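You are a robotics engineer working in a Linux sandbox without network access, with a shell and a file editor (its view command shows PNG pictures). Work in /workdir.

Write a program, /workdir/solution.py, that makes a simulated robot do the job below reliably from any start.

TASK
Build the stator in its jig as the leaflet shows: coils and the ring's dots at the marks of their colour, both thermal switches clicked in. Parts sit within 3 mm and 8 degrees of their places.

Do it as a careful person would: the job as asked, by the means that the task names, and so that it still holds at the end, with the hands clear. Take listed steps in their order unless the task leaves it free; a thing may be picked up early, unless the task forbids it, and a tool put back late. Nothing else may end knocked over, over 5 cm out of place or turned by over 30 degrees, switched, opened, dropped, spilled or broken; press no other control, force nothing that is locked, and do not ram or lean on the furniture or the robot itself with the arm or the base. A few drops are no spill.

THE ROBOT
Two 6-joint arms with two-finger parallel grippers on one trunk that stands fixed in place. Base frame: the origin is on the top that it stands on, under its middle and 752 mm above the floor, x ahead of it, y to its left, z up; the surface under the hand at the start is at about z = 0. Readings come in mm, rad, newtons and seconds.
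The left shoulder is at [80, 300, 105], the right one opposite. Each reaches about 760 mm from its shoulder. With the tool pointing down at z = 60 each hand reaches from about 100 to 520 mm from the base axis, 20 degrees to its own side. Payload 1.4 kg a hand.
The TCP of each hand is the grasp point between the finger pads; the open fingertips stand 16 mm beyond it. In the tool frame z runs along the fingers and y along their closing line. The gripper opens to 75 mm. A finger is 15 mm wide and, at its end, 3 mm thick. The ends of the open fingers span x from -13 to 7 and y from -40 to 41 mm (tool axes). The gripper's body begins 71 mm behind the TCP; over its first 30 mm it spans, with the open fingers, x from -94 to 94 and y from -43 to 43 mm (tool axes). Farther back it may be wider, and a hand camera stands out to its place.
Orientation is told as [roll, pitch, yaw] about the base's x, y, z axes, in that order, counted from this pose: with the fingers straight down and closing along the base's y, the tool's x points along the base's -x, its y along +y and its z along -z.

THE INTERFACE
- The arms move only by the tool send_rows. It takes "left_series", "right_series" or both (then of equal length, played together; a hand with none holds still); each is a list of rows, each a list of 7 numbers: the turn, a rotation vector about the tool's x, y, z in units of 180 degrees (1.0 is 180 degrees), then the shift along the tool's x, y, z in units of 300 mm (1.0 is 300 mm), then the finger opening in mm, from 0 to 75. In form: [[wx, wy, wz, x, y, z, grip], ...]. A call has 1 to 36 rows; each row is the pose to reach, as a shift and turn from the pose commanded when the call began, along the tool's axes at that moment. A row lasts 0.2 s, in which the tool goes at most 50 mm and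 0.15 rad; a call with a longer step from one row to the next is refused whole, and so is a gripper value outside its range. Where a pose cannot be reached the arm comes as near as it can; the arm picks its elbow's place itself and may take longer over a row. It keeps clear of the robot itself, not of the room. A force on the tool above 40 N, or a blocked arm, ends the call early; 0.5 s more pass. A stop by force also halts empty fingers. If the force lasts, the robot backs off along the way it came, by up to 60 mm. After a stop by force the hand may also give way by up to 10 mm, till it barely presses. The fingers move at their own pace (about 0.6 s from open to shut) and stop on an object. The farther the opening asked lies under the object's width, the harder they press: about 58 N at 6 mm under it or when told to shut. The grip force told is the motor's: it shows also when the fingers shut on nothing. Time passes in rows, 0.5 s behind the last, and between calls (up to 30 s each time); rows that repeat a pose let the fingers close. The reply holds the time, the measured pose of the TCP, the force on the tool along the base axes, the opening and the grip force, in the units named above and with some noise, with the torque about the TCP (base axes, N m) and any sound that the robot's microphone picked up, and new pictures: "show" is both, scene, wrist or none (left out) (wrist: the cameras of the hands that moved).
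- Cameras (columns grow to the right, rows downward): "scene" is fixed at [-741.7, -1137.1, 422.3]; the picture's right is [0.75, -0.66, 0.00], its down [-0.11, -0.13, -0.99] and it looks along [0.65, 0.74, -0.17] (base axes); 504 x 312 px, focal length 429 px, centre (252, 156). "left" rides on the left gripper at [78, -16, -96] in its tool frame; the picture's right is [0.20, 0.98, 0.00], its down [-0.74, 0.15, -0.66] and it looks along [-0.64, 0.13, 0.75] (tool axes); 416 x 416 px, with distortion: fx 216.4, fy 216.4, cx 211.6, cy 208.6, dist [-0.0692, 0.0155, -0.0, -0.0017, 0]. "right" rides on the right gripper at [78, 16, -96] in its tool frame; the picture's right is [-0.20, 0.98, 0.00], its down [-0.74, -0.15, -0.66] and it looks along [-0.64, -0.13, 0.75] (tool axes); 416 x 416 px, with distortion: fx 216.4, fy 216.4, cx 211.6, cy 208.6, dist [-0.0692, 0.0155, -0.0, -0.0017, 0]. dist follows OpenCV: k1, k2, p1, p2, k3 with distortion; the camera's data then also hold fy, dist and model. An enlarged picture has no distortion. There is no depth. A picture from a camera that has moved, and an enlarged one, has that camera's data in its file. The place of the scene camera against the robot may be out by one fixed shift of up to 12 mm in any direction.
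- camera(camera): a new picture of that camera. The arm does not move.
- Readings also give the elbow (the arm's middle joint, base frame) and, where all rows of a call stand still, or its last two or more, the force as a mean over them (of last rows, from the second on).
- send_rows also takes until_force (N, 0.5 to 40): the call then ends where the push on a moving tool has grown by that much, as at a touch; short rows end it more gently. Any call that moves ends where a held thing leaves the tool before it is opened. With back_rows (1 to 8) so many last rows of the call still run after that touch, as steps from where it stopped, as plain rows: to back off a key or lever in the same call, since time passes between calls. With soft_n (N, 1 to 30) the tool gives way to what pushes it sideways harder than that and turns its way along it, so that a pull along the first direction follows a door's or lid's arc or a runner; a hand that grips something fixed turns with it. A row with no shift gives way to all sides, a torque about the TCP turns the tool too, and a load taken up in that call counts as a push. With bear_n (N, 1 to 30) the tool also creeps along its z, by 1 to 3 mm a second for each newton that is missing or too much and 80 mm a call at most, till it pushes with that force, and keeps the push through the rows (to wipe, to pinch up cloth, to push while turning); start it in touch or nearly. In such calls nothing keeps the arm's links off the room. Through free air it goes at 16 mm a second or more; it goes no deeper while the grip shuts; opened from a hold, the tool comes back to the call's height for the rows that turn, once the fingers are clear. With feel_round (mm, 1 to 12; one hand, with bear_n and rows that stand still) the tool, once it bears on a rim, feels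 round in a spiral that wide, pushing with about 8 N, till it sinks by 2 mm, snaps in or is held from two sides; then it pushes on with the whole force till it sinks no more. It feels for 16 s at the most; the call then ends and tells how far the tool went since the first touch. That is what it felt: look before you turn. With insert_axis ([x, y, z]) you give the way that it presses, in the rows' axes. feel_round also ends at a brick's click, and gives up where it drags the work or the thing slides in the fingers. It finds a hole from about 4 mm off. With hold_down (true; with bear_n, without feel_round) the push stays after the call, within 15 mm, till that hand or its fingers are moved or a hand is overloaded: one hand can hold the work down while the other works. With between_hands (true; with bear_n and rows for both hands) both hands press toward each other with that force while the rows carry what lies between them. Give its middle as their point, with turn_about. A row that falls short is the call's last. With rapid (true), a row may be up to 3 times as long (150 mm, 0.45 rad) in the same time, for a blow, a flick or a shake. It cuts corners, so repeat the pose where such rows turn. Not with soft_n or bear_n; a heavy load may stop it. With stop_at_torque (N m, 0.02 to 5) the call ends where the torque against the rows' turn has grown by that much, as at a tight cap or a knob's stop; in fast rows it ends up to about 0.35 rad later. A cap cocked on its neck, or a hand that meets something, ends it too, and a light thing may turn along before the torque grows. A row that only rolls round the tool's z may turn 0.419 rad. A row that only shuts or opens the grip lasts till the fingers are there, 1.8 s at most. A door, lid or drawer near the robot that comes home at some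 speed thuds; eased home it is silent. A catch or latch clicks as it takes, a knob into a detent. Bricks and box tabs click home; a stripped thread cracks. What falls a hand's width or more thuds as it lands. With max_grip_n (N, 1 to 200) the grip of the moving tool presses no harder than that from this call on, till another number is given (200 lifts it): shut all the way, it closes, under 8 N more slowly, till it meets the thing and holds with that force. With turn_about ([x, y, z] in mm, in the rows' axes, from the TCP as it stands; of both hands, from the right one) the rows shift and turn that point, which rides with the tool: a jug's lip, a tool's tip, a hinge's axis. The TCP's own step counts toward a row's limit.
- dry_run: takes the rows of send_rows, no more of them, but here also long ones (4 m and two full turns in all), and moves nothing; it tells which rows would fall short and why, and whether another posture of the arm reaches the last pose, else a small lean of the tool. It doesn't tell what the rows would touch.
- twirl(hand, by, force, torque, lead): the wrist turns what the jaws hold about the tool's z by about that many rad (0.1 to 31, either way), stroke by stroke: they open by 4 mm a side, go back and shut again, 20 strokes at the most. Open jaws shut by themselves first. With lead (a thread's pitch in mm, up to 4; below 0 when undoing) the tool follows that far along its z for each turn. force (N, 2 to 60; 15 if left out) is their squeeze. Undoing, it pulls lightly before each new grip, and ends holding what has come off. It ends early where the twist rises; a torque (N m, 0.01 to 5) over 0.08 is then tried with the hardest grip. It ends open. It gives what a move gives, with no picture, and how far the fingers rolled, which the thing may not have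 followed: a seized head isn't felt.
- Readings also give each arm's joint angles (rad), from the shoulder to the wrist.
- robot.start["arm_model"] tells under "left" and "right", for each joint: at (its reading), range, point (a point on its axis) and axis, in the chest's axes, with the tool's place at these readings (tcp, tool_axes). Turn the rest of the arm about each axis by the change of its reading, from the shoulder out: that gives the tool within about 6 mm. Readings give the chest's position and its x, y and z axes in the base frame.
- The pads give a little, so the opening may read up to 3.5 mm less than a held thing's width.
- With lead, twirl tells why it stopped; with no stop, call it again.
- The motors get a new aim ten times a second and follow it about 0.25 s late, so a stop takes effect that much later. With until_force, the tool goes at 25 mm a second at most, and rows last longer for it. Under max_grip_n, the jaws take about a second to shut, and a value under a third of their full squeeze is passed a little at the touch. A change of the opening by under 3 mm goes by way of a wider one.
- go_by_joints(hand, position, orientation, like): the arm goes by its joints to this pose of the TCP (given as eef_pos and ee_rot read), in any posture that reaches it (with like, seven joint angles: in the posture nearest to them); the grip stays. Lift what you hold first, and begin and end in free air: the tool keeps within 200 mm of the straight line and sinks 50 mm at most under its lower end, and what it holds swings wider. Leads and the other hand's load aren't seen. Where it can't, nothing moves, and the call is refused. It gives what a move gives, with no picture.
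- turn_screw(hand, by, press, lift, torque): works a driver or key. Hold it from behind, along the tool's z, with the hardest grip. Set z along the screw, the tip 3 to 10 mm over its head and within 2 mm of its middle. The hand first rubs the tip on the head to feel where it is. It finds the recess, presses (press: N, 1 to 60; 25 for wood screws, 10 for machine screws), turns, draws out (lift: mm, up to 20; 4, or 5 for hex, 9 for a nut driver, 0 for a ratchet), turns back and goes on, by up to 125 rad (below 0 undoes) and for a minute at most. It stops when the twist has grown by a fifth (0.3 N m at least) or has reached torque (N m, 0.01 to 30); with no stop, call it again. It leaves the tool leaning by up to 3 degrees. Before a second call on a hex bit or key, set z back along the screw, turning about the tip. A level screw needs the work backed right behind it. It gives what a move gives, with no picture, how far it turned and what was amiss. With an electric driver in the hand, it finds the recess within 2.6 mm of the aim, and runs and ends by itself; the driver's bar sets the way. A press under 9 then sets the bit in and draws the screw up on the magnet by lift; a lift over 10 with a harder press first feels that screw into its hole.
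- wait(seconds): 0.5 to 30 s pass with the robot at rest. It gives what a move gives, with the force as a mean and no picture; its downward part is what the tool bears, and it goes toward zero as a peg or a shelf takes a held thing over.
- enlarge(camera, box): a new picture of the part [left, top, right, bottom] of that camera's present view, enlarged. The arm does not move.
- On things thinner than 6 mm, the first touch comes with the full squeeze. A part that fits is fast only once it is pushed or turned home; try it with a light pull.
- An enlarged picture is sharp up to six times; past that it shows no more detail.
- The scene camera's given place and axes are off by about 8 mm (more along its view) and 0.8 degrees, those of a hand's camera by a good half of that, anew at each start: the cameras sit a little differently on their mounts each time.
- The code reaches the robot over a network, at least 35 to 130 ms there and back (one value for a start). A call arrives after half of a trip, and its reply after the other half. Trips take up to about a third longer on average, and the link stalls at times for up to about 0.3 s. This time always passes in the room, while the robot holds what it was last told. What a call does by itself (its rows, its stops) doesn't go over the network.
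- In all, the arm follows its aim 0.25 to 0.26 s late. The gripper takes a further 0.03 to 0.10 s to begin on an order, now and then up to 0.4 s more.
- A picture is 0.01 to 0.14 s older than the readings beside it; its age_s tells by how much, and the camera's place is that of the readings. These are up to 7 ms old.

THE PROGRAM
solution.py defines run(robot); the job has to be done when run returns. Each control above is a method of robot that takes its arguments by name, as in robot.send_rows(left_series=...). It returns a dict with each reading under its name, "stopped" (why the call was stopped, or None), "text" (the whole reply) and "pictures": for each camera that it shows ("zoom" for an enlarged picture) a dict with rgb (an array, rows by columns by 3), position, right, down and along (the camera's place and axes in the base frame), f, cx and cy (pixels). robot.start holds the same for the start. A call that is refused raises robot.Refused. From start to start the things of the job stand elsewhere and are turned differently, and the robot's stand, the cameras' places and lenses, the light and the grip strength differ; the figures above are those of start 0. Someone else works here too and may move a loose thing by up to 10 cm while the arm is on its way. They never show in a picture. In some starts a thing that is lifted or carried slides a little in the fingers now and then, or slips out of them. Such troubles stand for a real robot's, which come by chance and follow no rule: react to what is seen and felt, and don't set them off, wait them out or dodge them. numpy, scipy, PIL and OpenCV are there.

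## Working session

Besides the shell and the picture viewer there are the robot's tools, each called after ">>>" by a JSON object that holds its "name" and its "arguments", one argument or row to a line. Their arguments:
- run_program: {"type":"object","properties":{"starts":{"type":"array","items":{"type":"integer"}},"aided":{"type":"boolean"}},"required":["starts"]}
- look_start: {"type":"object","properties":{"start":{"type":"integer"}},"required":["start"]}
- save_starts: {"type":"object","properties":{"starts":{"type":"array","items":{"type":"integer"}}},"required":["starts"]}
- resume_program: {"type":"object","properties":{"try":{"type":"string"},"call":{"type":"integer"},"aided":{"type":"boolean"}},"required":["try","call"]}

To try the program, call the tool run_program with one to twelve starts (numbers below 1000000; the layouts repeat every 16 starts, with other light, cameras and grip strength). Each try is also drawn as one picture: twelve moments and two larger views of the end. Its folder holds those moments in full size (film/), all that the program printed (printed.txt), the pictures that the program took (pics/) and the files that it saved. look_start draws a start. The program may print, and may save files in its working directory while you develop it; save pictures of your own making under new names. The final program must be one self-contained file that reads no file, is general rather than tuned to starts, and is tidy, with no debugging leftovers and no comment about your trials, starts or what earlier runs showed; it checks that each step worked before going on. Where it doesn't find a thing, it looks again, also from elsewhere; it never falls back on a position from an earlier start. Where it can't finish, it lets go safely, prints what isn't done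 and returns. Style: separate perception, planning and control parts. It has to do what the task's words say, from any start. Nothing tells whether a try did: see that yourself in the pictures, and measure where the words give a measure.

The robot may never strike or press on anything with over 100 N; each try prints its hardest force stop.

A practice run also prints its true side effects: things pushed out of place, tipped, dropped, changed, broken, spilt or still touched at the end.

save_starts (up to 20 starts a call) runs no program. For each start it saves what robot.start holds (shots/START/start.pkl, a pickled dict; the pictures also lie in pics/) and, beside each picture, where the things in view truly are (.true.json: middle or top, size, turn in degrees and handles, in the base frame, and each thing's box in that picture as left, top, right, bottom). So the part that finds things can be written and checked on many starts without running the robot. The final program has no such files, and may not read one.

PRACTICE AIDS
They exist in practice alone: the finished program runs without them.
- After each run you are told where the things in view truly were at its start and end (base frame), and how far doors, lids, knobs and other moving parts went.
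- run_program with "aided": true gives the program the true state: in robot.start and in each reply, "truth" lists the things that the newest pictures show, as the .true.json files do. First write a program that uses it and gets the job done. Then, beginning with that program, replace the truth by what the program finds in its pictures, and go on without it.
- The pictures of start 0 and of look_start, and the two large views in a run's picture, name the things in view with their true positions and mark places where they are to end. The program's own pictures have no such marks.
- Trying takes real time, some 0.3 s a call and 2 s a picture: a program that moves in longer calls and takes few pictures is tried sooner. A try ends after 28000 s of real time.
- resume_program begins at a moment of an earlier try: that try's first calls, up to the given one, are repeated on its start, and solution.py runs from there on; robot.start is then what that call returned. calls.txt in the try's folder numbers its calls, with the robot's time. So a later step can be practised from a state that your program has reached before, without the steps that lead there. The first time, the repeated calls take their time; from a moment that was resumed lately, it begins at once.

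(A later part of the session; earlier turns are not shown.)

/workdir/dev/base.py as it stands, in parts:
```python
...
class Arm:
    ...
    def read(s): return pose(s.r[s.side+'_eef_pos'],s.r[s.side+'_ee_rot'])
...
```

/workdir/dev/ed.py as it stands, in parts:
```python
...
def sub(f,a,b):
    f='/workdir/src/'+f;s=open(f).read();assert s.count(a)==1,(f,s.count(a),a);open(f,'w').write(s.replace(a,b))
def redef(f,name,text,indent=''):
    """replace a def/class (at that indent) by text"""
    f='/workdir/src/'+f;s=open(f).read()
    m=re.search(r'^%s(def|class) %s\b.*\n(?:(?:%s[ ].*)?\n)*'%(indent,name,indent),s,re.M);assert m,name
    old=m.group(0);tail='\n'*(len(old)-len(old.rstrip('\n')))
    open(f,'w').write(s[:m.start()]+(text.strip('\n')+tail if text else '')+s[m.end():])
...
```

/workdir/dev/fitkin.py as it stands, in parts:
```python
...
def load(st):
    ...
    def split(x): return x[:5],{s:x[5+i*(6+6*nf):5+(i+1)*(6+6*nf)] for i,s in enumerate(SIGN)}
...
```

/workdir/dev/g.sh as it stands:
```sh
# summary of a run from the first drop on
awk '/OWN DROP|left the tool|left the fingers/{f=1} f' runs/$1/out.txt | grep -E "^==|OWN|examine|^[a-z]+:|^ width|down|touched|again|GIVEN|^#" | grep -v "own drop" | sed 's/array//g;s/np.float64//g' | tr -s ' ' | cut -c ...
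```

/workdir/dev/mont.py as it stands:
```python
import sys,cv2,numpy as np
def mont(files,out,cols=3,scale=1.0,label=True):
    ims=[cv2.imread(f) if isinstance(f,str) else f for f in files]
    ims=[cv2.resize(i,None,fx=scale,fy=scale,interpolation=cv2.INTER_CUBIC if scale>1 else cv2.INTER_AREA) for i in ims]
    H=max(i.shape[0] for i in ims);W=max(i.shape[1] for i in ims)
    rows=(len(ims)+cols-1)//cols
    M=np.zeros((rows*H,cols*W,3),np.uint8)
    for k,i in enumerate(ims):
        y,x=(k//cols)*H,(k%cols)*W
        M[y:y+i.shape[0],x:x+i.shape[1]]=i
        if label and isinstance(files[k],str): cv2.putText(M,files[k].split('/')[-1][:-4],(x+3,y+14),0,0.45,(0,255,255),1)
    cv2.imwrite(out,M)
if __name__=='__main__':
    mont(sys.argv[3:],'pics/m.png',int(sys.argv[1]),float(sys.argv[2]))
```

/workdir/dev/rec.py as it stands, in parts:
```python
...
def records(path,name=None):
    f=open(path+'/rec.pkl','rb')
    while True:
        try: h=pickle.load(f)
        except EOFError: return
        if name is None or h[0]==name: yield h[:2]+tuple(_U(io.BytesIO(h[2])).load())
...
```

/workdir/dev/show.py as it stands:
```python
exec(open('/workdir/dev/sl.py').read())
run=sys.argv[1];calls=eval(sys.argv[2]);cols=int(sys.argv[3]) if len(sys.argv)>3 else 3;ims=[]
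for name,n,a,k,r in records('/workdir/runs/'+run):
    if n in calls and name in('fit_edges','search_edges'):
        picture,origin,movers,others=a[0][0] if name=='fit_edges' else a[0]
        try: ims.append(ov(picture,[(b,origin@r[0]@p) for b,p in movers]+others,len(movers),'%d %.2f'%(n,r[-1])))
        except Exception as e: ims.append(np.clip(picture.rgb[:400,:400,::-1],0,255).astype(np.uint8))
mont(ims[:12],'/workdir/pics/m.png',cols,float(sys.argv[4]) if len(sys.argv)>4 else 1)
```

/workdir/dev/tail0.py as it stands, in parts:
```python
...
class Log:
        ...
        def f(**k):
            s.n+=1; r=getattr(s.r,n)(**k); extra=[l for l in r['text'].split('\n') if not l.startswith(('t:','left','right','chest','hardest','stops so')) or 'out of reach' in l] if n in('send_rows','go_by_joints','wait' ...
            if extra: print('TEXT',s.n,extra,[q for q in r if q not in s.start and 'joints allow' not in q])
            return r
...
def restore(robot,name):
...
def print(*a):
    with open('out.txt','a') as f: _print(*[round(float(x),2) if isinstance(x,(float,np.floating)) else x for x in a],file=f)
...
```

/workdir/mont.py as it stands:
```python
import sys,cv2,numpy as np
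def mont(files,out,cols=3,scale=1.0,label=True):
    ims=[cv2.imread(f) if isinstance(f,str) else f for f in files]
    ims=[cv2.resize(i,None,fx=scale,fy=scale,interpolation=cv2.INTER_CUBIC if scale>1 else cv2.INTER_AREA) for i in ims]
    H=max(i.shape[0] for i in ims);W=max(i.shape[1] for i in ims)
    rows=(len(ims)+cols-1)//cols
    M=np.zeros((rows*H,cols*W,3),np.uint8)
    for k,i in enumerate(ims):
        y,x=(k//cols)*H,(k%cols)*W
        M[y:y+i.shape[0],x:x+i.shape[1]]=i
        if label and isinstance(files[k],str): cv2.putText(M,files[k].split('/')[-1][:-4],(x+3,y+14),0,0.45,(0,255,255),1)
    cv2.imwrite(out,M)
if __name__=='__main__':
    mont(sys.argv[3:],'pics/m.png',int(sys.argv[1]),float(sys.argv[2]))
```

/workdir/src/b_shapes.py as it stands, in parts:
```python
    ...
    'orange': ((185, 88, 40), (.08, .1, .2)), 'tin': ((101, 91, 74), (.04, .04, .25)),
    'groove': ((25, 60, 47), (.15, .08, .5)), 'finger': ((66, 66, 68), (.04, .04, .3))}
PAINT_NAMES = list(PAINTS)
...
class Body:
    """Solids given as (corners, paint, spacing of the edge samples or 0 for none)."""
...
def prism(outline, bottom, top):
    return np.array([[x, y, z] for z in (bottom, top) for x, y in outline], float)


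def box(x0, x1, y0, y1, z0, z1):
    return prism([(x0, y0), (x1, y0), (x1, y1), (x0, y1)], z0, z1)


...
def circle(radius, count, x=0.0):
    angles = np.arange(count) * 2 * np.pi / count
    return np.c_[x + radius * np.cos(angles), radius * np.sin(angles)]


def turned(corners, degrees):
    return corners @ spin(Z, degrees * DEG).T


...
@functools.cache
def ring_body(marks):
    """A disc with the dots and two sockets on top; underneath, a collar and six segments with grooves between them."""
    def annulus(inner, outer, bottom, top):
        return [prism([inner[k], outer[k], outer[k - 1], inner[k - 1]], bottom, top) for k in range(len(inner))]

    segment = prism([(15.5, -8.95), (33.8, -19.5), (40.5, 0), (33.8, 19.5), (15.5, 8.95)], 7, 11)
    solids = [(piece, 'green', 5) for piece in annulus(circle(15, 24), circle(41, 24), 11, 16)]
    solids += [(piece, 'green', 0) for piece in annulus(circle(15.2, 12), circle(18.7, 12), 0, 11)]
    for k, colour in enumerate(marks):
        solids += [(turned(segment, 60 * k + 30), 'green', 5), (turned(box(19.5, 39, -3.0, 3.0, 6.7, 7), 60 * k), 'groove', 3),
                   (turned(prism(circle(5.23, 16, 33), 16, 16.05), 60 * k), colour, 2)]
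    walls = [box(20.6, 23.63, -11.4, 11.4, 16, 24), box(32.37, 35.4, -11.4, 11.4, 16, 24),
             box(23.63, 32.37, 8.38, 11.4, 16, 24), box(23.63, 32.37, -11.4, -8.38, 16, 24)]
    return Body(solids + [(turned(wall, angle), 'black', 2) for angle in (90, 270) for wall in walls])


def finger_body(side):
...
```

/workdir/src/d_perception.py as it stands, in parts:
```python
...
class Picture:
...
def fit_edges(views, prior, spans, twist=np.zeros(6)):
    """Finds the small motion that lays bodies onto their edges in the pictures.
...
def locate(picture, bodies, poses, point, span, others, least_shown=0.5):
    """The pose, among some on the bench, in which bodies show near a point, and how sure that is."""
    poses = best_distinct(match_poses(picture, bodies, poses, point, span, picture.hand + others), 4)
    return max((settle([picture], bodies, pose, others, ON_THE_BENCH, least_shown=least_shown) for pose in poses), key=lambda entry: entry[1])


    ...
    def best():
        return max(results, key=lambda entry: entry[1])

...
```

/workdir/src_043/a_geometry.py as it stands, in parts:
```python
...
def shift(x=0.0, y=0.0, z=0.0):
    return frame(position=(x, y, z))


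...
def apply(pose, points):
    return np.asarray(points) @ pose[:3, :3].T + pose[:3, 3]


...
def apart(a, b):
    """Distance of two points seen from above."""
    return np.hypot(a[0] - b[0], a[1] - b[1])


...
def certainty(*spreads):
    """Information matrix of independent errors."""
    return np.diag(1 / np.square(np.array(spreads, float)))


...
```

>>> {"name": "run_program", "arguments": {
  "starts": [96,101,109]
}}

```text
start 96: the program ran to its end; ended at 563 s after 253 calls; force stops 0; side effects: none; picture: runs/046_start96/film.png
truly, at the start (base frame, mm): stator yoke middle [411.0, 198.0, 14.0], turned -94.0 degrees; red coil middle [177.0, 90.0, 32.0], turned 35.0 degrees; slot wedge middle [400.0, -130.0, 33.0], turned 0.0 degrees; yellow coil middle [402.0, 425.0, 32.0], turned 76.0 degrees; slot wedge middle [400.0, -166.0, 33.0], turned 0.0 degrees; blue coil middle [204.0, 248.0, 32.0], turned 138.0 degrees; slot wedge middle [400.0, -202.0, 33.0], turned 0.0 degrees; red coil middle [397.0, 333.0, 32.0], turned -31.0 degrees; slot wedge middle [400.0, -238.0, 33.0], turned 0.0 degrees; yellow coil middle [280.0, 263.0, 32.0], turned -1.0 degrees; slot wedge middle [400.0, -274.0, 33.0], turned 0.0 degrees; blue coil middle [330.0, 326.0, 32.0], turned 78.0 degrees; slot wedge middle [400.0, -310.0, 33.0], turned 0.0 degrees; link ring middle [188.0, -112.0, 12.0], turned -120.0 degrees; thermal switch middle [288.0, -163.0, 12.0], turned -88.0 degrees; thermal switch middle [293.0, -284.0, 12.0], turned 45.0 degrees
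truly, at the end (base frame, mm): stator yoke middle [411.0, 198.0, 14.0], turned -94.0 degrees; red coil middle [177.0, 90.0, 32.0], turned 35.0 degrees; slot wedge middle [400.0, -130.0, 33.0], turned 0.0 degrees; yellow coil middle [412.0, 462.0, 13.0], turned -104.0 degrees; slot wedge middle [400.0, -166.0, 33.0], turned 0.0 degrees; blue coil middle [204.0, 248.0, 32.0], turned 138.0 degrees; slot wedge middle [400.0, -202.0, 33.0], turned 0.0 degrees; red coil middle [397.0, 333.0, 32.0], turned -31.0 degrees; slot wedge middle [400.0, -238.0, 33.0], turned 0.0 degrees; yellow coil middle [280.0, 263.0, 32.0], turned -1.0 degrees; blue coil middle [330.0, 326.0, 32.0], turned 78.0 degrees; link ring middle [166.0, -4.0, 12.0], turned 33.0 degrees; thermal switch middle [288.0, -163.0, 12.0], turned -88.0 degrees; thermal switch middle [293.0, -284.0, 12.0], turned 45.0 degrees
ring up -1.0 call 120
overturned
ring up 1.0 call 148
ring up 0.48 call 225
overturned
ring up 1.0 call 252
252 END test over [('l', array([161.,  -7., 109.]))]
not done: yoke, red, yellow, blue, wedge, ring, switch

start 101: the program ran to its end; ended at 294 s after 152 calls; force stops 0; side effects: none; picture: runs/046_start101/film.png
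truly, at the start (base frame, mm): stator yoke middle [390.0, 284.0, 14.0], turned -16.0 degrees; slot wedge middle [400.0, -80.0, 33.0], turned 0.0 degrees; yellow coil middle [498.0, 439.0, 32.0], turned -176.0 degrees; slot wedge middle [400.0, -116.0, 33.0], turned 0.0 degrees; blue coil middle [226.0, 406.0, 32.0], turned -142.0 degrees; slot wedge middle [400.0, -152.0, 33.0], turned 0.0 degrees; red coil middle [393.0, 439.0, 32.0], turned -107.0 degrees; slot wedge middle [400.0, -188.0, 33.0], turned 0.0 degrees; yellow coil middle [239.0, 301.0, 32.0], turned -15.0 degrees; slot wedge middle [400.0, -224.0, 33.0], turned 0.0 degrees; blue coil middle [233.0, 536.0, 32.0], turned 28.0 degrees; slot wedge middle [400.0, -260.0, 33.0], turned 0.0 degrees; link ring middle [208.0, -23.0, 12.0], turned -56.0 degrees; thermal switch middle [334.0, -197.0, 12.0], turned 63.0 degrees; leaflet middle [624.0, 139.0, 133.0], turned -88.0 degrees; wire spool middle [700.0, -370.0, 50.0], turned -82.0 degrees
truly, at the end (base frame, mm): stator yoke middle [390.0, 284.0, 14.0], turned -16.0 degrees; slot wedge middle [400.0, -80.0, 33.0], turned 0.0 degrees; yellow coil middle [498.0, 439.0, 32.0], turned -176.0 degrees; slot wedge middle [400.0, -116.0, 33.0], turned 0.0 degrees; blue coil middle [226.0, 406.0, 32.0], turned -142.0 degrees; slot wedge middle [400.0, -152.0, 33.0], turned 0.0 degrees; red coil middle [393.0, 439.0, 32.0], turned -107.0 degrees; slot wedge middle [400.0, -188.0, 33.0], turned 0.0 degrees; yellow coil middle [239.0, 301.0, 32.0], turned -15.0 degrees; slot wedge middle [400.0, -224.0, 33.0], turned 0.0 degrees; blue coil middle [233.0, 536.0, 32.0], turned 28.0 degrees; slot wedge middle [400.0, -260.0, 33.0], turned 0.0 degrees; link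 ring middle [288.0, -36.0, 12.0], turned -40.0 degrees; thermal switch middle [220.0, -115.0, 12.0], turned 137.0 degrees; thermal switch middle [334.0, -197.0, 12.0], turned 63.0 degrees
ring: the arm fell short 110
ring: it is not where it was 114
ring up -1.0 call 121
overturned
ring up 1.0 call 151
151 END test over [('l', array([265., -41., 108.]))]
not done: yoke, red, yellow, blue, wedge, ring, switch

start 109: the program ran to its end; ended at 470 s after 202 calls; force stops 0; side effects: none; picture: runs/046_start109/film.png
truly, at the start (base frame, mm): stator yoke middle [370.0, 185.0, 14.0], turned -173.0 degrees; slot wedge middle [400.0, -130.0, 33.0], turned 0.0 degrees; yellow coil middle [264.0, 388.0, 32.0], turned 107.0 degrees; slot wedge middle [400.0, -166.0, 33.0], turned 0.0 degrees; blue coil middle [302.0, 302.0, 32.0], turned -11.0 degrees; slot wedge middle [400.0, -202.0, 33.0], turned 0.0 degrees; red coil middle [368.0, 293.0, 32.0], turned 92.0 degrees; slot wedge middle [400.0, -238.0, 33.0], turned 0.0 degrees; yellow coil middle [77.0, 141.0, 32.0], turned -177.0 degrees; slot wedge middle [400.0, -274.0, 33.0], turned 0.0 degrees; blue coil middle [272.0, 488.0, 32.0], turned -42.0 degrees; slot wedge middle [400.0, -310.0, 33.0], turned 0.0 degrees; link ring middle [174.0, -105.0, 12.0], turned -134.0 degrees; thermal switch middle [485.0, -347.0, 12.0], turned -77.0 degrees; leaflet middle [612.0, 57.0, 133.0], turned -77.0 degrees; wire spool middle [700.0, -420.0, 50.0], turned -82.0 degrees
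truly, at the end (base frame, mm): stator yoke middle [370.0, 185.0, 14.0], turned -173.0 degrees; slot wedge middle [400.0, -130.0, 33.0], turned 0.0 degrees; yellow coil middle [264.0, 388.0, 32.0], turned 107.0 degrees; slot wedge middle [400.0, -166.0, 33.0], turned 0.0 degrees; blue coil middle [302.0, 302.0, 32.0], turned -11.0 degrees; slot wedge middle [400.0, -202.0, 33.0], turned 0.0 degrees; red coil middle [368.0, 293.0, 32.0], turned 92.0 degrees; slot wedge middle [400.0, -238.0, 33.0], turned 0.0 degrees; yellow coil middle [77.0, 141.0, 32.0], turned -177.0 degrees; slot wedge middle [400.0, -274.0, 33.0], turned 0.0 degrees; blue coil middle [272.0, 488.0, 32.0], turned -42.0 degrees; slot wedge middle [400.0, -310.0, 33.0], turned 0.0 degrees; link ring middle [182.0, 13.0, 12.0], turned 136.0 degrees; thermal switch middle [133.0, -252.0, 12.0], turned 5.0 degrees; thermal switch middle [485.0, -347.0, 12.0], turned -77.0 degrees
ring up 1.0 call 122
ring up -1.0 call 147
ring: it is not where it was 153
ring up -1.0 call 160
ring: it is not where it was 166
ring up -1.0 call 173
overturned
ring up 1.0 call 201
201 END test over [('r', array([170.,  16., 116.]))]
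not done: yoke, red, yellow, blue, wedge, ring, switch
```

```bash
cd /workdir && for r in 109 101; do sed 's/array//g;s/np.float64//g' runs/046_start$r/out.txt | tr -s ' ' | cut -c1-150 | awk '/RING AT.*-1\./{f=1} f' | head -60; done; python3 dev/show.py 046_start109 "[149,151,152,162,164,165,175,177,179,181]" 4 0.85
```

```text
RING AT [125.34 -84.92 11.62] [-0. -0. -1.]
== rescue ring right [125.34 -84.92 11.62] [ 0.72 -0. -0.7 ] 37 [-0. -0. 0. 0. 0. -0.] 147
 inspect 0.56 [-1.33 -0.18 -0.43 -0.01 -0.01 -1.24]
 inspect 0.42 [-0.93 -0.44 -0.29 0.03 -0.04 0.79]
 again 0.54 [ 0.44 -0.65 0.05 -0.06 -0.09 -61.16]
ring: it is not where it was
 examine ring [122.73 -90.6 14. ] 0.68 (([124.63, -85.39, 11.68]), ([-0., 0., -1.]), (-179.204023544582)) 160
RING AT [124.63 -85.39 11.68] [-0. 0. -1.]
== rescue ring left [124.63 -85.39 11.68] [ 0.72 0. -0.7 ] 37 [-0. -0. -0. -0. 0. 0.] 160
 inspect 0.56 [ 0.66 1.11 -0.33 -0.02 -0. 0.43]
 inspect 0.46 [-0.46 -0.03 -0.49 0.01 -0.06 -0.2 ]
 again 0.44 [ 0.5 -0.17 0.87 -0.03 -0.02 -59.81]
ring: it is not where it was
 examine ring [122.48 -78.96 14. ] 0.7 (([124.56, -84.44, 11.31]), ([-0., -0., -1.]), (-178.98011093714473)) 173
RING AT [124.56 -84.44 11.31] [-0. -0. -1.]
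== rescue ring right [124.56 -84.44 11.31] [ 0.72 -0. -0.7 ] 37 [-0. -0. -0. -0. -0. 0.] 173
 inspect 0.62 [-1.38 -1.13 0.06 0.04 -0.01 -0.03]
 inspect 0.5 [ 1.06 -0.22 -0.1 0.03 -0.04 -0.15]
 inspect 0.48 [ 0.34 0.46 -0.23 0.02 -0.08 0.47]
 at grip [-1.63 -1.44 1. 0.48 -0.43 0.08]
 touched [-1.73 0.04 -0.1 -0.03 -0.27 -0.3 ]
 slips 98.0 0.65 0.65 [0. 0. 0.] 
 fit 0.46 [ 0.22 -0.3 0.83 0.4 0.02 -0.51]
 hold [-1.73 0. -0.1 0. -0.27 0. ] width 35.7
 slips 98.0 0.53 0.53 [0. 0. 0.] 
 fit 0.6 [ 0.16 0.03 0.96 -0.29 -0. 0.26]
 hold [-1.57 0.02 0.87 -0.29 -0.27 0.26] width 35.7
 down [-0.41 -0.05 -0.15 -0.16 0.15 0.04]
 examine ring [165.49 7.76 14. ] 0.84 (([167.29, 12.57, 11.81]), ([ 0., -0., 1.]), (136.3439786021269)) 201
RING AT [167.29 12.57 11.81] [ 0. -0. 1.]
giving up: test over
not done: yoke, red, yellow, blue, wedge, ring, switch
RING AT [ 164.48 -161.69 11.71] [-0. 0. -1.]
== rescue ring left [ 164.48 -161.69 11.71] [ 0.72 0. -0.7 ] 37 [ 0. -0. 0. -0. -0. -0.] 121
 inspect 0.61 [ 1.73 1.41 -0.78 -0.01 0. -0.99]
 inspect 0.57 [-0.78 0.08 -0.33 0.02 -0.03 -0.04]
 inspect 0.58 [ 0.59 -0.12 -0.25 0.03 -0.04 0.1 ]
 at grip [-2.04 1.02 2. -0.31 -0.1 -0.03]
 touched [-1.56 0.07 0.69 -0.18 0.21 0.05]
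 slips 97.0 0.65 0.65 [0. 0. 0.] 
 fit 0.69 [ 0.05 0.03 0.84 0.05 0. -0.15]
 hold [-1.51 0.03 1.52 0.05 0.22 -0.15] width 35.5
 slips 92.6 0.66 0.66 [0. 0. 0.] 
 fit 0.52 [ 0.06 0.19 0.09 0.18 0.01 -0.2 ]
 hold [-1.46 0.22 1.62 0.24 0.23 -0.35] width 35.5
 down [-0.07 -1.29 -1.65 0.42 0.4 0.19]
 inspect 0.78 [-0.66 -0.01 0.21 0.08 -0.07 0.74]
 inspect 0.99 [ 0.32 -0.44 0.43 -0.06 0.04 0.28]
 inspect 0.98 [ 0.27 -0.62 0.31 -0.07 0.04 0.02]
 examine ring [270.44 -32.4 14. ] 0.83 (([274.32, -37.77, 12.3 ]), ([ 0., -0., 1.]), (139.62419322484303)) 151
RING AT [274.32 -37.77 12.3 ] [ 0. -0. 1.]
giving up: test over
not done: yoke, red, yellow, blue, wedge, ring, switch
```

View /workdir/pics/m.png

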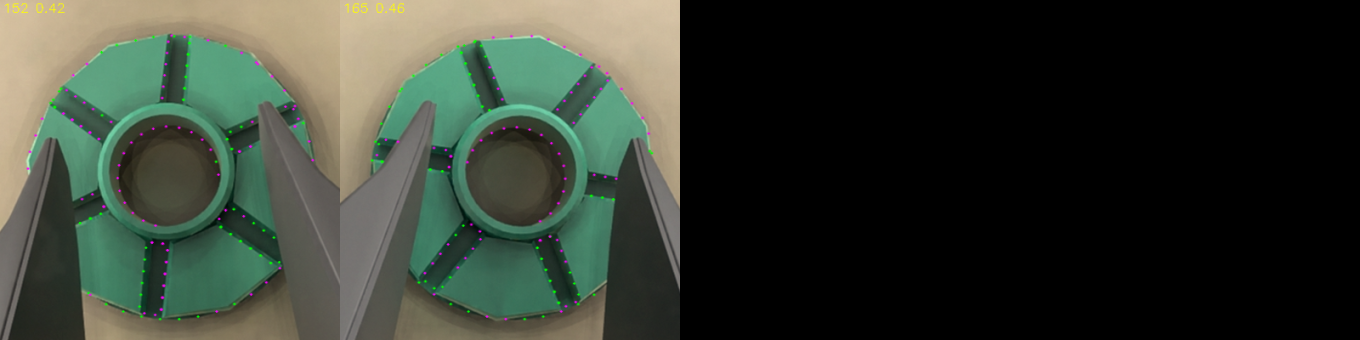

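```bash
cd /workdir && cat > dev/t23.py <<'EOF'
exec(open('/workdir/dev/sl.py').read())
def rb(marks,zf=7,half=3.0,apex=40.5,cor=39,plug=0,r1=39,r0=19.5,sp=5):
    def annulus(inner, outer, bottom, top):
        return [prism([inner[k], outer[k], outer[k - 1], inner[k - 1]], bottom, top) for k in range(len(inner))]
    segment = prism([(15.5, -8.95), (cor*.866, -cor/2), (apex, 0), (cor*.866, cor/2), (15.5, 8.95)], zf, 11)
    solids = [(piece, 'green', 5) for piece in annulus(circle(15, 24), circle(41, 24), 11, 16)]
    solids += [(piece, 'green', 0) for piece in annulus(circle(15.2, 12), circle(18.7, 12), 0, 11)]
    if plug: solids+=[(prism(circle(plug,24),-0.3,0),'groove',4)]
    for k, colour in enumerate(marks):
        solids += [(turned(segment, 60 * k + 30), 'green', sp), (turned(box(r0, r1, -half, half, zf-.3, zf), 60 * k), 'groove', 3),
                   (turned(prism(circle(5.23, 16, 33), 16, 16.05), 60 * k), colour, 2)]
    walls = [box(20.6, 23.63, -11.4, 11.4, 16, 24), box(32.37, 35.4, -11.4, 11.4, 16, 24),
             box(23.63, 32.37, 8.38, 11.4, 16, 24), box(23.63, 32.37, -11.4, -8.38, 16, 24)]
    return Body(solids + [(turned(wall, angle), 'black', 2) for angle in (90, 270) for wall in walls])
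V={True:[],False:[]}
for run in ('045_start96','046_start96','046_start101','046_start109'):
  b=restore(None,sorted(glob.glob('/workdir/runs/'+run+'/state*.pkl'))[0]).bench
  for name,n,a,k,r in records('/workdir/runs/'+run):
    if name in('fit_edges','search_edges'):
        picture,origin,movers,others=a[0][0] if name=='fit_edges' else a[0]
        if movers[0][0] is ring_body(b.marks):
            pose=origin@r[0]@movers[0][1];V[bool(pose[2,2]<-0.9)].append((b.marks,picture,pose,others))
print(len(V[True]),len(V[False]))
def score(up,**p):
    out=[];B={}
    for m,q,pose,others in V[not up][::2 if up else 1]:
        if m not in B: B[m]=rb(m,**p)
        mo,_,s=fit_edges([(q,pose,[(B[m],np.eye(4))],others)],certainty(2,2,2,.003,.003,.02),(1.5,0.8,0.6));z=apply(pose@mo,B[m].centre)[2];out.append((s,z if z<16 else np.nan))
    out=np.array(out);print(up,p,'mean %.3f min %.2f z %.2f'%(out[:,0].mean(),out[:,0].min(),np.nanmean(out[:,1])),flush=True)
for up,p in eval(sys.argv[1]): score(up,**p)
EOF
python3 dev/t23.py "[(0,{}),(0,dict(half=3.5)),(0,dict(half=3.5,zf=6)),(0,dict(half=3.8,zf=6)),(0,dict(half=3.5,zf=6,plug=14.7)),(0,dict(half=3.5,zf=6,plug=15.1)),(0,dict(half=3.5,zf=6,plug=14.7,apex=40,cor=38.5)),(0,dict(half=3.5,zf=6,plug=14.7,apex=41,cor=39.5)),(1,{}),(1,dict(plug=14.7))]"
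```

```text
23 36
0 {} mean 0.570 min 0.43 z 10.65
0 {'half': 3.5} mean 0.591 min 0.48 z 9.76
0 {'half': 3.5, 'zf': 6} mean 0.592 min 0.51 z 9.25
0 {'half': 3.8, 'zf': 6} mean 0.566 min 0.44 z 9.11
0 {'half': 3.5, 'zf': 6, 'plug': 14.7} mean 0.557 min 0.45 z 10.32
0 {'half': 3.5, 'zf': 6, 'plug': 15.1} mean 0.612 min 0.47 z 10.19
0 {'half': 3.5, 'zf': 6, 'plug': 14.7, 'apex': 40, 'cor': 38.5} mean 0.568 min 0.47 z 10.71
0 {'half': 3.5, 'zf': 6, 'plug': 14.7, 'apex': 41, 'cor': 39.5} mean 0.550 min 0.46 z 9.96
1 {} mean 0.749 min 0.41 z 11.95
1 {'plug': 14.7} mean 0.746 min 0.41 z 11.81
```

```bash
cd /workdir && cat >> dev/t23.py <<'EOF'
if len(sys.argv)>2:
    def sc(p):
        out=[];B={}
        for m,q,pose,others in V[True]:
            if m not in B: B[m]=rb(m,**p)
            z=apply(pose,B[m].centre)[2];on=z<16
            pose=shift(z=(12-z)*on)@pose
            out.append(fit_edges([(q,pose,[(B[m],np.eye(4))],others)],certainty(2,2,.1 if on else 2,.003,.003,.02),(1.5,0.8,0.6))[2])
        return np.mean(out),min(out)
    p=dict(half=3.4,zf=6.5,plug=15.1,apex=40.3,cor=38.8,r1=38,r0=20);best=sc(p)
    for it in range(2):
        for k,d in dict(half=.2,zf=.6,plug=.25,apex=.4,cor=.4,r1=1,r0=1.5).items():
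            for s in (1,-1):
                while (v:=sc(dict(p,**{k:p[k]+s*d})))[0]>best[0]: best=v;p[k]+=s*d
            print(p,best,flush=True)
EOF
time python3 dev/t23.py "[]" 1 | tail -8
```

```text
{'half': 3.6, 'zf': 7.1, 'plug': 15.1, 'apex': 40.3, 'cor': 39.199999999999996, 'r1': 39, 'r0': 18.5} (np.float64(0.6460476118716777), np.float64(0.44242424242424244))
{'half': 3.6, 'zf': 7.1, 'plug': 15.1, 'apex': 40.3, 'cor': 39.199999999999996, 'r1': 39, 'r0': 18.5} (np.float64(0.6460476118716777), np.float64(0.44242424242424244))
{'half': 3.6, 'zf': 6.5, 'plug': 15.1, 'apex': 40.3, 'cor': 39.199999999999996, 'r1': 39, 'r0': 18.5} (np.float64(0.6511514165714168), np.float64(0.43010752688172044))
{'half': 3.6, 'zf': 6.5, 'plug': 15.1, 'apex': 40.3, 'cor': 39.199999999999996, 'r1': 39, 'r0': 18.5} (np.float64(0.6511514165714168), np.float64(0.43010752688172044))
{'half': 3.6, 'zf': 6.5, 'plug': 15.1, 'apex': 39.9, 'cor': 39.199999999999996, 'r1': 39, 'r0': 18.5} (np.float64(0.6514939450782058), np.float64(0.43902439024390244))
{'half': 3.6, 'zf': 6.5, 'plug': 15.1, 'apex': 39.9, 'cor': 39.99999999999999, 'r1': 39, 'r0': 18.5} (np.float64(0.6601300168875273), np.float64(0.43005181347150256))
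{'half': 3.6, 'zf': 6.5, 'plug': 15.1, 'apex': 39.9, 'cor': 39.99999999999999, 'r1': 37, 'r0': 18.5} (np.float64(0.6691605872048898), np.float64(0.4180790960451977))
{'half': 3.6, 'zf': 6.5, 'plug': 15.1, 'apex': 39.9, 'cor': 39.99999999999999, 'r1': 37, 'r0': 18.5} (np.float64(0.6691605872048898), np.float64(0.4180790960451977))
real	0m44.671s
user	0m44.668s
sys	0m0.248s
```

```bash
cd /workdir && cat > dev/do.py <<'EOF'
from ed import *
sub('b_shapes.py',"""    'groove': (""","""    'hollow': (""")
redef('b_shapes.py','ring_body','''
def ring_body(marks):
    """A disc with the dots and two sockets on top; underneath, a collar with six grooves round it."""
    def annulus(inner, outer, count, bottom, top, spacing):
        inner, outer = circle(inner, count), circle(outer, count)
        return [(prism([inner[k], outer[k], outer[k - 1], inner[k - 1]], bottom, top), 'green', spacing) for k in range(count)]

    solids = annulus(15, 41, 24, 11, 16, 5) + annulus(18.7, 40, 12, 6.5, 11, 5) + annulus(15.2, 18.7, 12, 0, 11, 0)
    solids.append((prism(circle(15.1, 24), 0, 0.3), 'hollow', 4))
    for k, colour in enumerate(marks):
        solids += [(turned(prism(circle(5.23, 16, 33), 16, 16.05), 60 * k), colour, 2),
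                   (turned(box(18.7, 37, -3.6, 3.6, 6.2, 6.5), 60 * k), 'hollow', 3)]
    walls = [box(20.6, 23.63, -11.4, 11.4, 16, 24), box(32.37, 35.4, -11.4, 11.4, 16, 24),
             box(23.63, 32.37, 8.38, 11.4, 16, 24), box(23.63, 32.37, -11.4, -8.38, 16, 24)]
    return Body(solids + [(turned(wall, angle), 'black', 2) for angle in (90, 270) for wall in walls])
''')
EOF
cd dev && python3 do.py && cd .. && cat > dev/t24.py <<'EOF'
exec(open('/workdir/dev/sl.py').read())
# replay all recorded ring fits with the present model
for run in sys.argv[1:]:
  b=restore(None,sorted(glob.glob('/workdir/runs/'+run+'/state*.pkl'))[0]).bench;R=ring_body(b.marks);o=[]
  for name,n,a,k,r in records('/workdir/runs/'+run):
    if name in('fit_edges','search_edges'):
        picture,origin,movers,others=a[0][0] if name=='fit_edges' else a[0]
        if movers[0][0] is R:
            q=globals()[name](*a,**k);o.append('%d:%.2f>%.2f(%.1f)'%(n,r[2],q[2],np.linalg.norm(q[0][:3,3]-r[0][:3,3])))
    if name=='locate' and a[1][0][0] is R:
        q=locate(*a,**k);o.append('L%d:%.2f>%.2f(%.1f)'%(n,r[1],q[1],np.linalg.norm(q[0][:3,3]-r[0][:3,3])))
  print(run,' '.join(o),flush=True)
EOF
python3 dev/t24.py 046_start109 042_start14 042_start6 042_start15 042_start7 043_start99
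```

```text
046_start109 L68:0.64>0.68(0.0) 105:0.80>0.84(0.0) 107:0.81>0.86(0.1) 109:0.71>0.73(0.0) 112:0.51>0.52(0.1) 124:0.82>0.87(0.1) 126:0.85>0.89(0.0) 128:0.86>0.90(0.2) 131:0.77>0.82(0.8) 150:0.56>0.75(0.2) 152:0.42>0.64(0.6) L153:0.54>0.78(0.6) 163:0.56>0.75(1.1) 165:0.46>0.75(0.6) L166:0.44>0.75(0.4) 176:0.62>0.78(0.7) 178:0.50>0.76(0.6) 180:0.48>0.77(0.2) 184:0.46>0.76(0.5) 188:0.60>0.59(0.1)
042_start14 L73:0.88>0.83(0.0) 446:0.78>0.79(0.0) 448:0.79>0.80(0.0) 450:0.79>0.79(0.0) 453:0.85>0.81(0.0) 456:0.80>0.78(0.0) 467:0.81>0.81(0.0) 479:0.81>0.81(0.0) 482:0.85>0.85(0.0) 503:0.78>0.77(0.0) 506:0.80>0.80(0.0) 508:0.81>0.81(0.0) 520:0.82>0.82(0.1)
042_start6 L68:0.75>0.72(0.0) 465:0.79>0.78(0.0) 467:0.79>0.76(0.0) 469:0.81>0.80(0.1) 472:0.87>0.83(0.0) 475:0.88>0.82(0.0) 486:0.81>0.81(0.0) 497:0.84>0.83(0.0) 500:0.87>0.86(0.0) 505:0.84>0.83(0.0) 553:0.87>0.86(0.0) 556:0.88>0.88(0.0) 567:0.86>0.85(0.0)
042_start15 L68:0.80>0.75(0.1) 461:0.83>0.81(0.0) 463:0.83>0.81(0.0) 465:0.78>0.78(0.1) 468:0.86>0.82(0.0) 472:0.83>0.77(0.0) 483:0.89>0.89(0.1) 496:0.86>0.85(0.0) 499:0.85>0.85(0.0) 520:0.79>0.79(0.0) 523:0.83>0.83(0.1) 525:0.78>0.79(0.0) 537:0.80>0.81(0.0)
042_start7 L68:0.83>0.81(0.0) 478:0.81>0.80(0.0) 480:0.79>0.77(0.0) 482:0.36>0.36(0.1) 485:0.85>0.81(0.0) 488:0.84>0.82(0.0) 502:0.84>0.84(0.1) 513:0.81>0.81(0.0) 516:0.88>0.87(0.0) 518:0.86>0.85(0.0) 520:0.85>0.84(0.0) 542:0.82>0.82(0.0) 545:0.85>0.84(0.1) 547:0.83>0.82(0.0) 549:0.84>0.84(0.1) 560:0.79>0.80(0.1)
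043_start99 L68:0.70>0.70(0.0) 591:0.71>0.70(0.0) 593:0.80>0.77(0.0) 595:0.76>0.73(0.0) 598:0.84>0.81(0.0) 609:0.89>0.89(0.1) 657:0.83>0.83(0.0) 660:0.84>0.83(0.0) 685:0.85>0.82(0.0) 687:0.84>0.82(0.0) 689:0.81>0.78(0.0) 700:0.85>0.81(0.0)
```

```bash
cd /workdir && cat > dev/t25.py <<'EOF'
exec(open('/workdir/dev/sl.py').read())
T={}
for d in glob.glob('/workdir/shots/*'):
    s=int(d.split('/')[-1])
    for f in glob.glob(d+'/pics/*.true.json'):
        for t in json.load(open(f))['things']: T.setdefault(s%16,set()).add((t['name'],*t['centre']))
for run in sorted(glob.glob('/workdir/runs/0[2-4]*')):
    fs=sorted(glob.glob(run+'/state*.pkl'),key=lambda f:int(f.split('state')[-1][:-4]))
    if not fs or not os.path.exists(run+'/out.txt') or 'survey' not in open(run+'/out.txt').read(): continue
    try: b=restore(None,fs[0]).bench
    except Exception as e: continue
    s=int(run.split('start')[-1])%16;out=[]
    for name,*c in T[s]:
        ps=[p for p in b.parts if p.kind in name and p.kind!='wedge']
        if ps:
            d=min(apart(p.centre,c) for p in ps)
            if d>22: out.append((name,c,round(d)))
    txt=open(run+'/out.txt').read()
    print(run.split('/')[-1],out,txt.count('not where it was'),txt.count('has shifted'),'DROP' if 'left the tool' in txt else '', 'SLID' if 'SLID' in txt else '')
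EOF
python3 dev/t25.py
```

```text
030_start0 [] 0 0  
030_start1 [] 0 0  
030_start16 [] 0 0  
030_start5 [] 0 0  
031_start2 [] 0 0 DROP 
031_start3 [] 0 0 DROP 
031_start4 [] 1 0  
031_start6 [] 1 0  
031_start7 [] 0 0 DROP 
031_start8 [] 0 0  
031_start9 [] 0 0  
037_start1 [] 0 0 DROP 
037_start2 [] 0 0  
037_start3 [] 0 0 DROP 
037_start9 [] 1 0  
038_start5 [] 0 0  
039_start10 [] 0 0  
039_start13 [('red coil', [368.0, 293.0, 32.0], 192)] 1 0  
039_start4 [] 0 0  
040_start1 [] 0 0  SLID
040_start10 [] 0 0  SLID
040_start14 [] 0 0  SLID
040_start9 [] 0 0 DROP 
041_start11 [] 0 0  
041_start12 [] 0 0  SLID
041_start14 [] 2 0  SLID
041_start6 [] 0 0  SLID
041_start9 [] 0 0  SLID
042_start14 [] 0 0  SLID
042_start15 [] 0 0  
042_start6 [] 0 0  SLID
042_start7 [] 0 0 DROP SLID
042_start8 [] 0 0  SLID
043_start101 [] 0 0 DROP SLID
043_start109 [] 2 1  SLID
043_start96 [] 0 0  SLID
043_start99 [] 0 0  SLID
044_start101 [] 0 0  
044_start109 [] 0 0 DROP SLID
044_start96 [] 0 0  
044_start99 [] 0 0 DROP SLID
045_start101 [] 0 0  SLID
045_start109 [] 0 0  SLID
045_start96 [('yellow coil', [402.0, 425.0, 32.0], 23)] 0 0  SLID
046_start101 [] 1 0  
046_start109 [] 2 0  SLID
046_start96 [] 0 0  SLID
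```

```bash
cd /workdir && for r in 031_start4 031_start6 037_start9 039_start13 041_start14 043_start109; do echo "--- $r"; grep -B5 -A3 "not where it was" runs/$r/out.txt | sed 's/array//g;s/np.float64//g' | tr -s ' ' | cut -c1-150; done; grep -c SLID runs/04[23]*/out.txt; grep -B3 -A3 SLID runs/042_start14/out.txt runs/042_start6/out.txt | cut -c1-150 | head -60
```

```text
--- 031_start4
 at grip [24.73 -2.44 34.13 0.51 -2.57 1. ]
yellow: no grip
== yellow right 4.29 True [ 62.95 -98.34 0.59] 283
 inspect 0.0 [0. 0. 0. 0. 0. 0.]
 again 0.0 [ 19.78 7.66 -0.29 -1.47 0.15 -96. ]
yellow: it is not where it was
yellow [ 65.22 -110.71 42. ] [ 63.87 -96.99 -0.82] -91 0.79
== yellow right 4.13 True [ 63.87 -96.99 -0.82] 289
 inspect 0.8 [-0.65 -0.87 1.25 0.31 0.22 -0.34]
--- 031_start6
switch: out of reach
 hold 0.83 [ 0.43 -0.15 9.01 -0.42 -35.86 -0.24] width 6.7
== switch right 1.74 True [340. 60. 0.] 633
 inspect 0.03 [ 0.73 -2.62 -0.27 -0.01 -0.05 -1.61]
 again 0.02 [-25.05 26.95 -2.54 0.13 -0.05 50.28]
switch: it is not where it was
--- 037_start9
 seated 0.95 [-0.01 -0.55 -0.8 -0.04 -0.01 -0.34] [0.7 0.65]
# 430 done wedge 84 880
== wedge right 2.9 True 0 [ 402.19 -196.73 32.83] [-0.17 0. -0.98] 4.6 430
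 inspect 0.29 [ 6.7 -2.35 0.49 -0.55 0.14 0.22]
 again 0.04 [-19.14 6.11 0.19 -2.57 3.24 96.59]
wedge: it is not where it was
 examine wedge [ 380.84 -318. 20.05] 0.0 False 439
 examine wedge [385.59 593.69 12. ] 0.0 False 456
 examine wedge [361.08 595.41 12. ] 0.0 False 462
--- 039_start13
 seated 0.64 [-0.79 0.09 -1.05 0.15 -0.89 -0.84] [0.63 0.7 ]
# 182 done red 59 267
== red left 1.05 True 0 [214.62 178.1 25.5 ] [ 0.02 -0.02 -1. ] 12 182
 inspect 0.04 [-3.48 6.49 0.05 0.07 -0.02 -2.81]
 again 0.0 [ 32.05 -10.59 -1.61 -1.94 -1.79 112.86]
red: it is not where it was
 examine red [377.79 299.11 30. ] 0.7 (([352.24, 293.72, 31.6 ]), ([0., 0., 1.]), (92.11860119814177)) 191
== red left 0.7 True 0 [352.24 293.72 31.6 ] [-0. 0. -1.] 12 191
 inspect 0.76 [ 0.56 0.29 1.03 0.03 -0.33 0.16]
--- 041_start14
 width 0.0
wedge: no grip
== wedge right 15.19 True 20 [ 689.89 -326.52 32.34] [-0.76 0. -0.64] 4.6 463
 inspect 0.46 [ 2.49 -2.44 0.18 0.12 0.04 13.58]
 again 0.41 [ 2.31 -3.2 0.1 0.05 -0.02 14.22]
wedge: it is not where it was
 inspect 0.76 [-2.82 0.2 -0.38 -0.08 0.04 -1.65]
 examine wedge [ 628.17 -299.25 18.7 ] 0.0 False 473
 examine wedge [ 283.47 -579.65 12. ] 0.19 (([ 301.41, -640.05, 3.85]), ([ 0.03, -0.99, -0.14]), (60.58015775048672)) 483
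--
 width 0.0
wedge: no grip
== wedge right 16.44 True 20 [ 689.79 -326.51 32.2 ] [-0.81 -0. -0.58] 4.6 569
 inspect 0.39 [ 4.78 -1.5 0.19 0.07 0.05 6.95]
 again 0.4 [28.9 -7.48 0.41 -0.1 -0.02 10.71]
wedge: it is not where it was
 examine wedge [ 628. -299.01 19.21] 0.0 False 578
 examine wedge [ 323.45 -615.14 12. ] 0.0 False 588
 examine wedge [ 141.3 -438.94 12. ] 0.0 False 592
--- 043_start109
 seated 0.84 [-0.96 -0.14 -0.19 -0.2 1.23 0.34] [0.48 0.57]
# 505 done wedge 211 1005
== rescue wedge right [303.25 -94.43 3.7 ] [-0.05 0.02 -1. ] 57.4 [-0. -0. -0. -0. -0. -0.] 505
 inspect 0.49 [ 0.51 -0.02 -2.7 -0.22 0.32 0.4 ]
 again 0.21 [-0.71 0.68 -0.55 0.11 -0.36 0. ]
wedge: it is not where it was
 examine wedge [299.72 -96.12 12. ] 0.69 (([303.33, -94.71, 2.39]), ([ 0.09, -1. , 0. ]), (35.97231693444401)) 516
== wedge right 19.65 False 0 [303.33 -94.71 2.39] [ 0. 0.09 -1. ] 24.2 516
 inspect 0.93 [-0.83 1.88 -0.1 -0.99 2.61 0.22]
--
 seated 0.97 [-1.47 0.42 0.57 -0.24 -1.45 -0.21] [0.29 0.73]
# 725 done switch 331 1493
== switch left 16.27 False 0 [ 332.85 -113.44 10.45] [-0. 0. -1.] 7.9 725
 inspect 0.26 [ 4.26 -0.16 -0.24 -0.03 -0.01 2.62]
 again 0.26 [ 0.11 -15.63 38.9 -132.96 -0.31 -0.07]
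switch: it is not where it was
 examine switch [ 340.34 -110.48 12. ] 0.79 (([ 336.96, -116.52, 3.65]), ([ 0., -1., -0.]), (-76.45956609623416)) 735
== switch left 16.08 False 0 [ 336.96 -116.52 3.65] [-0. 0. -1.] 15.8 735
 inspect 0.67 [ 2.42 0. 0.09 -0.01 0. 0.43]
runs/042_start14/out.txt:3
runs/042_start15/out.txt:0
runs/042_start6/out.txt:2
runs/042_start7/out.txt:6
runs/042_start8/out.txt:4
runs/043_start101/out.txt:3
runs/043_start109/out.txt:7
runs/043_start96/out.txt:2
runs/043_start99/out.txt:6
runs/042_start14/out.txt- inspect 0.84 [-0.03 -0.18  0.07  0.03 -0.02 -0.04]
runs/042_start14/out.txt- inspect 0.79 [ 0.49 -0.24  0.22  0.02 -0.01 -0.09]
runs/042_start14/out.txt- at grip [ 1.29  1.14  0.2  -0.23  0.22  0.09]
runs/042_start14/out.txt:   slips 91.9 0.44 0.69 [-1.5  0.5  0. ] SLID
runs/042_start14/out.txt-   fit 0.74 [-0.91  0.08 -0.05 -0.55 -0.06  0.1 ]
runs/042_start14/out.txt- hold [ 0.38  0.09  0.15 -0.55  0.16  0.1 ] width 11.1
runs/042_start14/out.txt-   world 1.0 [-0.16 -0.22  0.02  0.05  0.07 -0.11]
--
runs/042_start14/out.txt- at grip [ 3.49 -0.51  0.71  0.39  0.15 -0.05]
runs/042_start14/out.txt- inspect 0.65 [ 0.1   0.8   0.15  0.1  -0.12 -0.1 ]
runs/042_start14/out.txt- at grip [-2.47  0.96 -1.94  0.04 -0.29  0.35]
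runs/042_start14/out.txt:   slips 32.0 0.19 0.48 [-1.5  0.   0. ] SLID
runs/042_start14/out.txt-   fit 0.64 [-1.7  -0.07  0.43 -0.05 -0.    0.05]
runs/042_start14/out.txt- hold [-4.18 -0.07 -1.5  -0.05 -0.3   0.05] width 23.5
runs/042_start14/out.txt-   world 1.0 [ 0.49 -0.08  0.33 -0.01  0.05  0.07]
--
runs/042_start14/out.txt- at grip [ 5.98  1.46  1.75  0.28 -0.2  -0.11]
runs/042_start14/out.txt- inspect 0.68 [-0.35  0.03 -0.18  0.01 -0.03 -0.23]
runs/042_start14/out.txt- at grip [ 5.01 -0.67  2.64  0.38  0.24 -0.1 ]
runs/042_start14/out.txt:   slips 29.0 0.13 0.61 [-3.  1.  0.] SLID
runs/042_start14/out.txt-   fit 0.77 [-1.42  0.28 -1.12  0.33  0.02 -0.45]
runs/042_start14/out.txt- hold [ 3.59  0.23  1.51  0.33  0.27 -0.45] width 22.9
runs/042_start14/out.txt-   world 0.0 [0. 0. 0. 0. 0. 0.]
--
runs/042_start6/out.txt- inspect 0.83 [ 0.2   0.17  0.09  0.01 -0.05  0.02]
runs/042_start6/out.txt- inspect 0.77 [-0.11 -0.11  0.08  0.   -0.01  0.08]
runs/042_start6/out.txt- at grip [-1.03 -1.8   0.55  0.15 -0.15 -0.03]
runs/042_start6/out.txt:   slips 122.0 0.60 0.85 [1.  0.5 0. ] SLID
runs/042_start6/out.txt-   fit 0.75 [ 1.78 -0.14 -0.66  0.29 -0.01 -0.06]
runs/042_start6/out.txt- hold [ 0.76 -0.15 -0.11  0.29 -0.17 -0.06] width 11.5
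runs/042_start6/out.txt-   world 1.0 [-0.59 -0.12 -0.28 -0.06  0.04 -0.04]
--
runs/042_start6/out.txt- inspect 0.78 [ 0.19 -0.43 -0.05  0.03  0.04 -0.04]
runs/042_start6/out.txt- inspect 0.77 [-0.48  0.9   0.14 -0.04  0.01  0.1 ]
runs/042_start6/out.txt- at grip [ 0.54  1.3  -0.91 -0.08  0.25 -0.08]
runs/042_start6/out.txt:   slips 22.4 0.53 0.73 [0.  0.5 0. ] SLID
runs/042_start6/out.txt-   fit 0.76 [ 1.26  0.01 -0.51  0.14 -0.    0.01]
runs/042_start6/out.txt- hold [ 1.8   0.01 -1.42  0.14  0.24  0.01] width 7.1
runs/042_start6/out.txt-   world 1.0 [ 0.25  0.48  0.43  0.   -0.08 -0.05]
```

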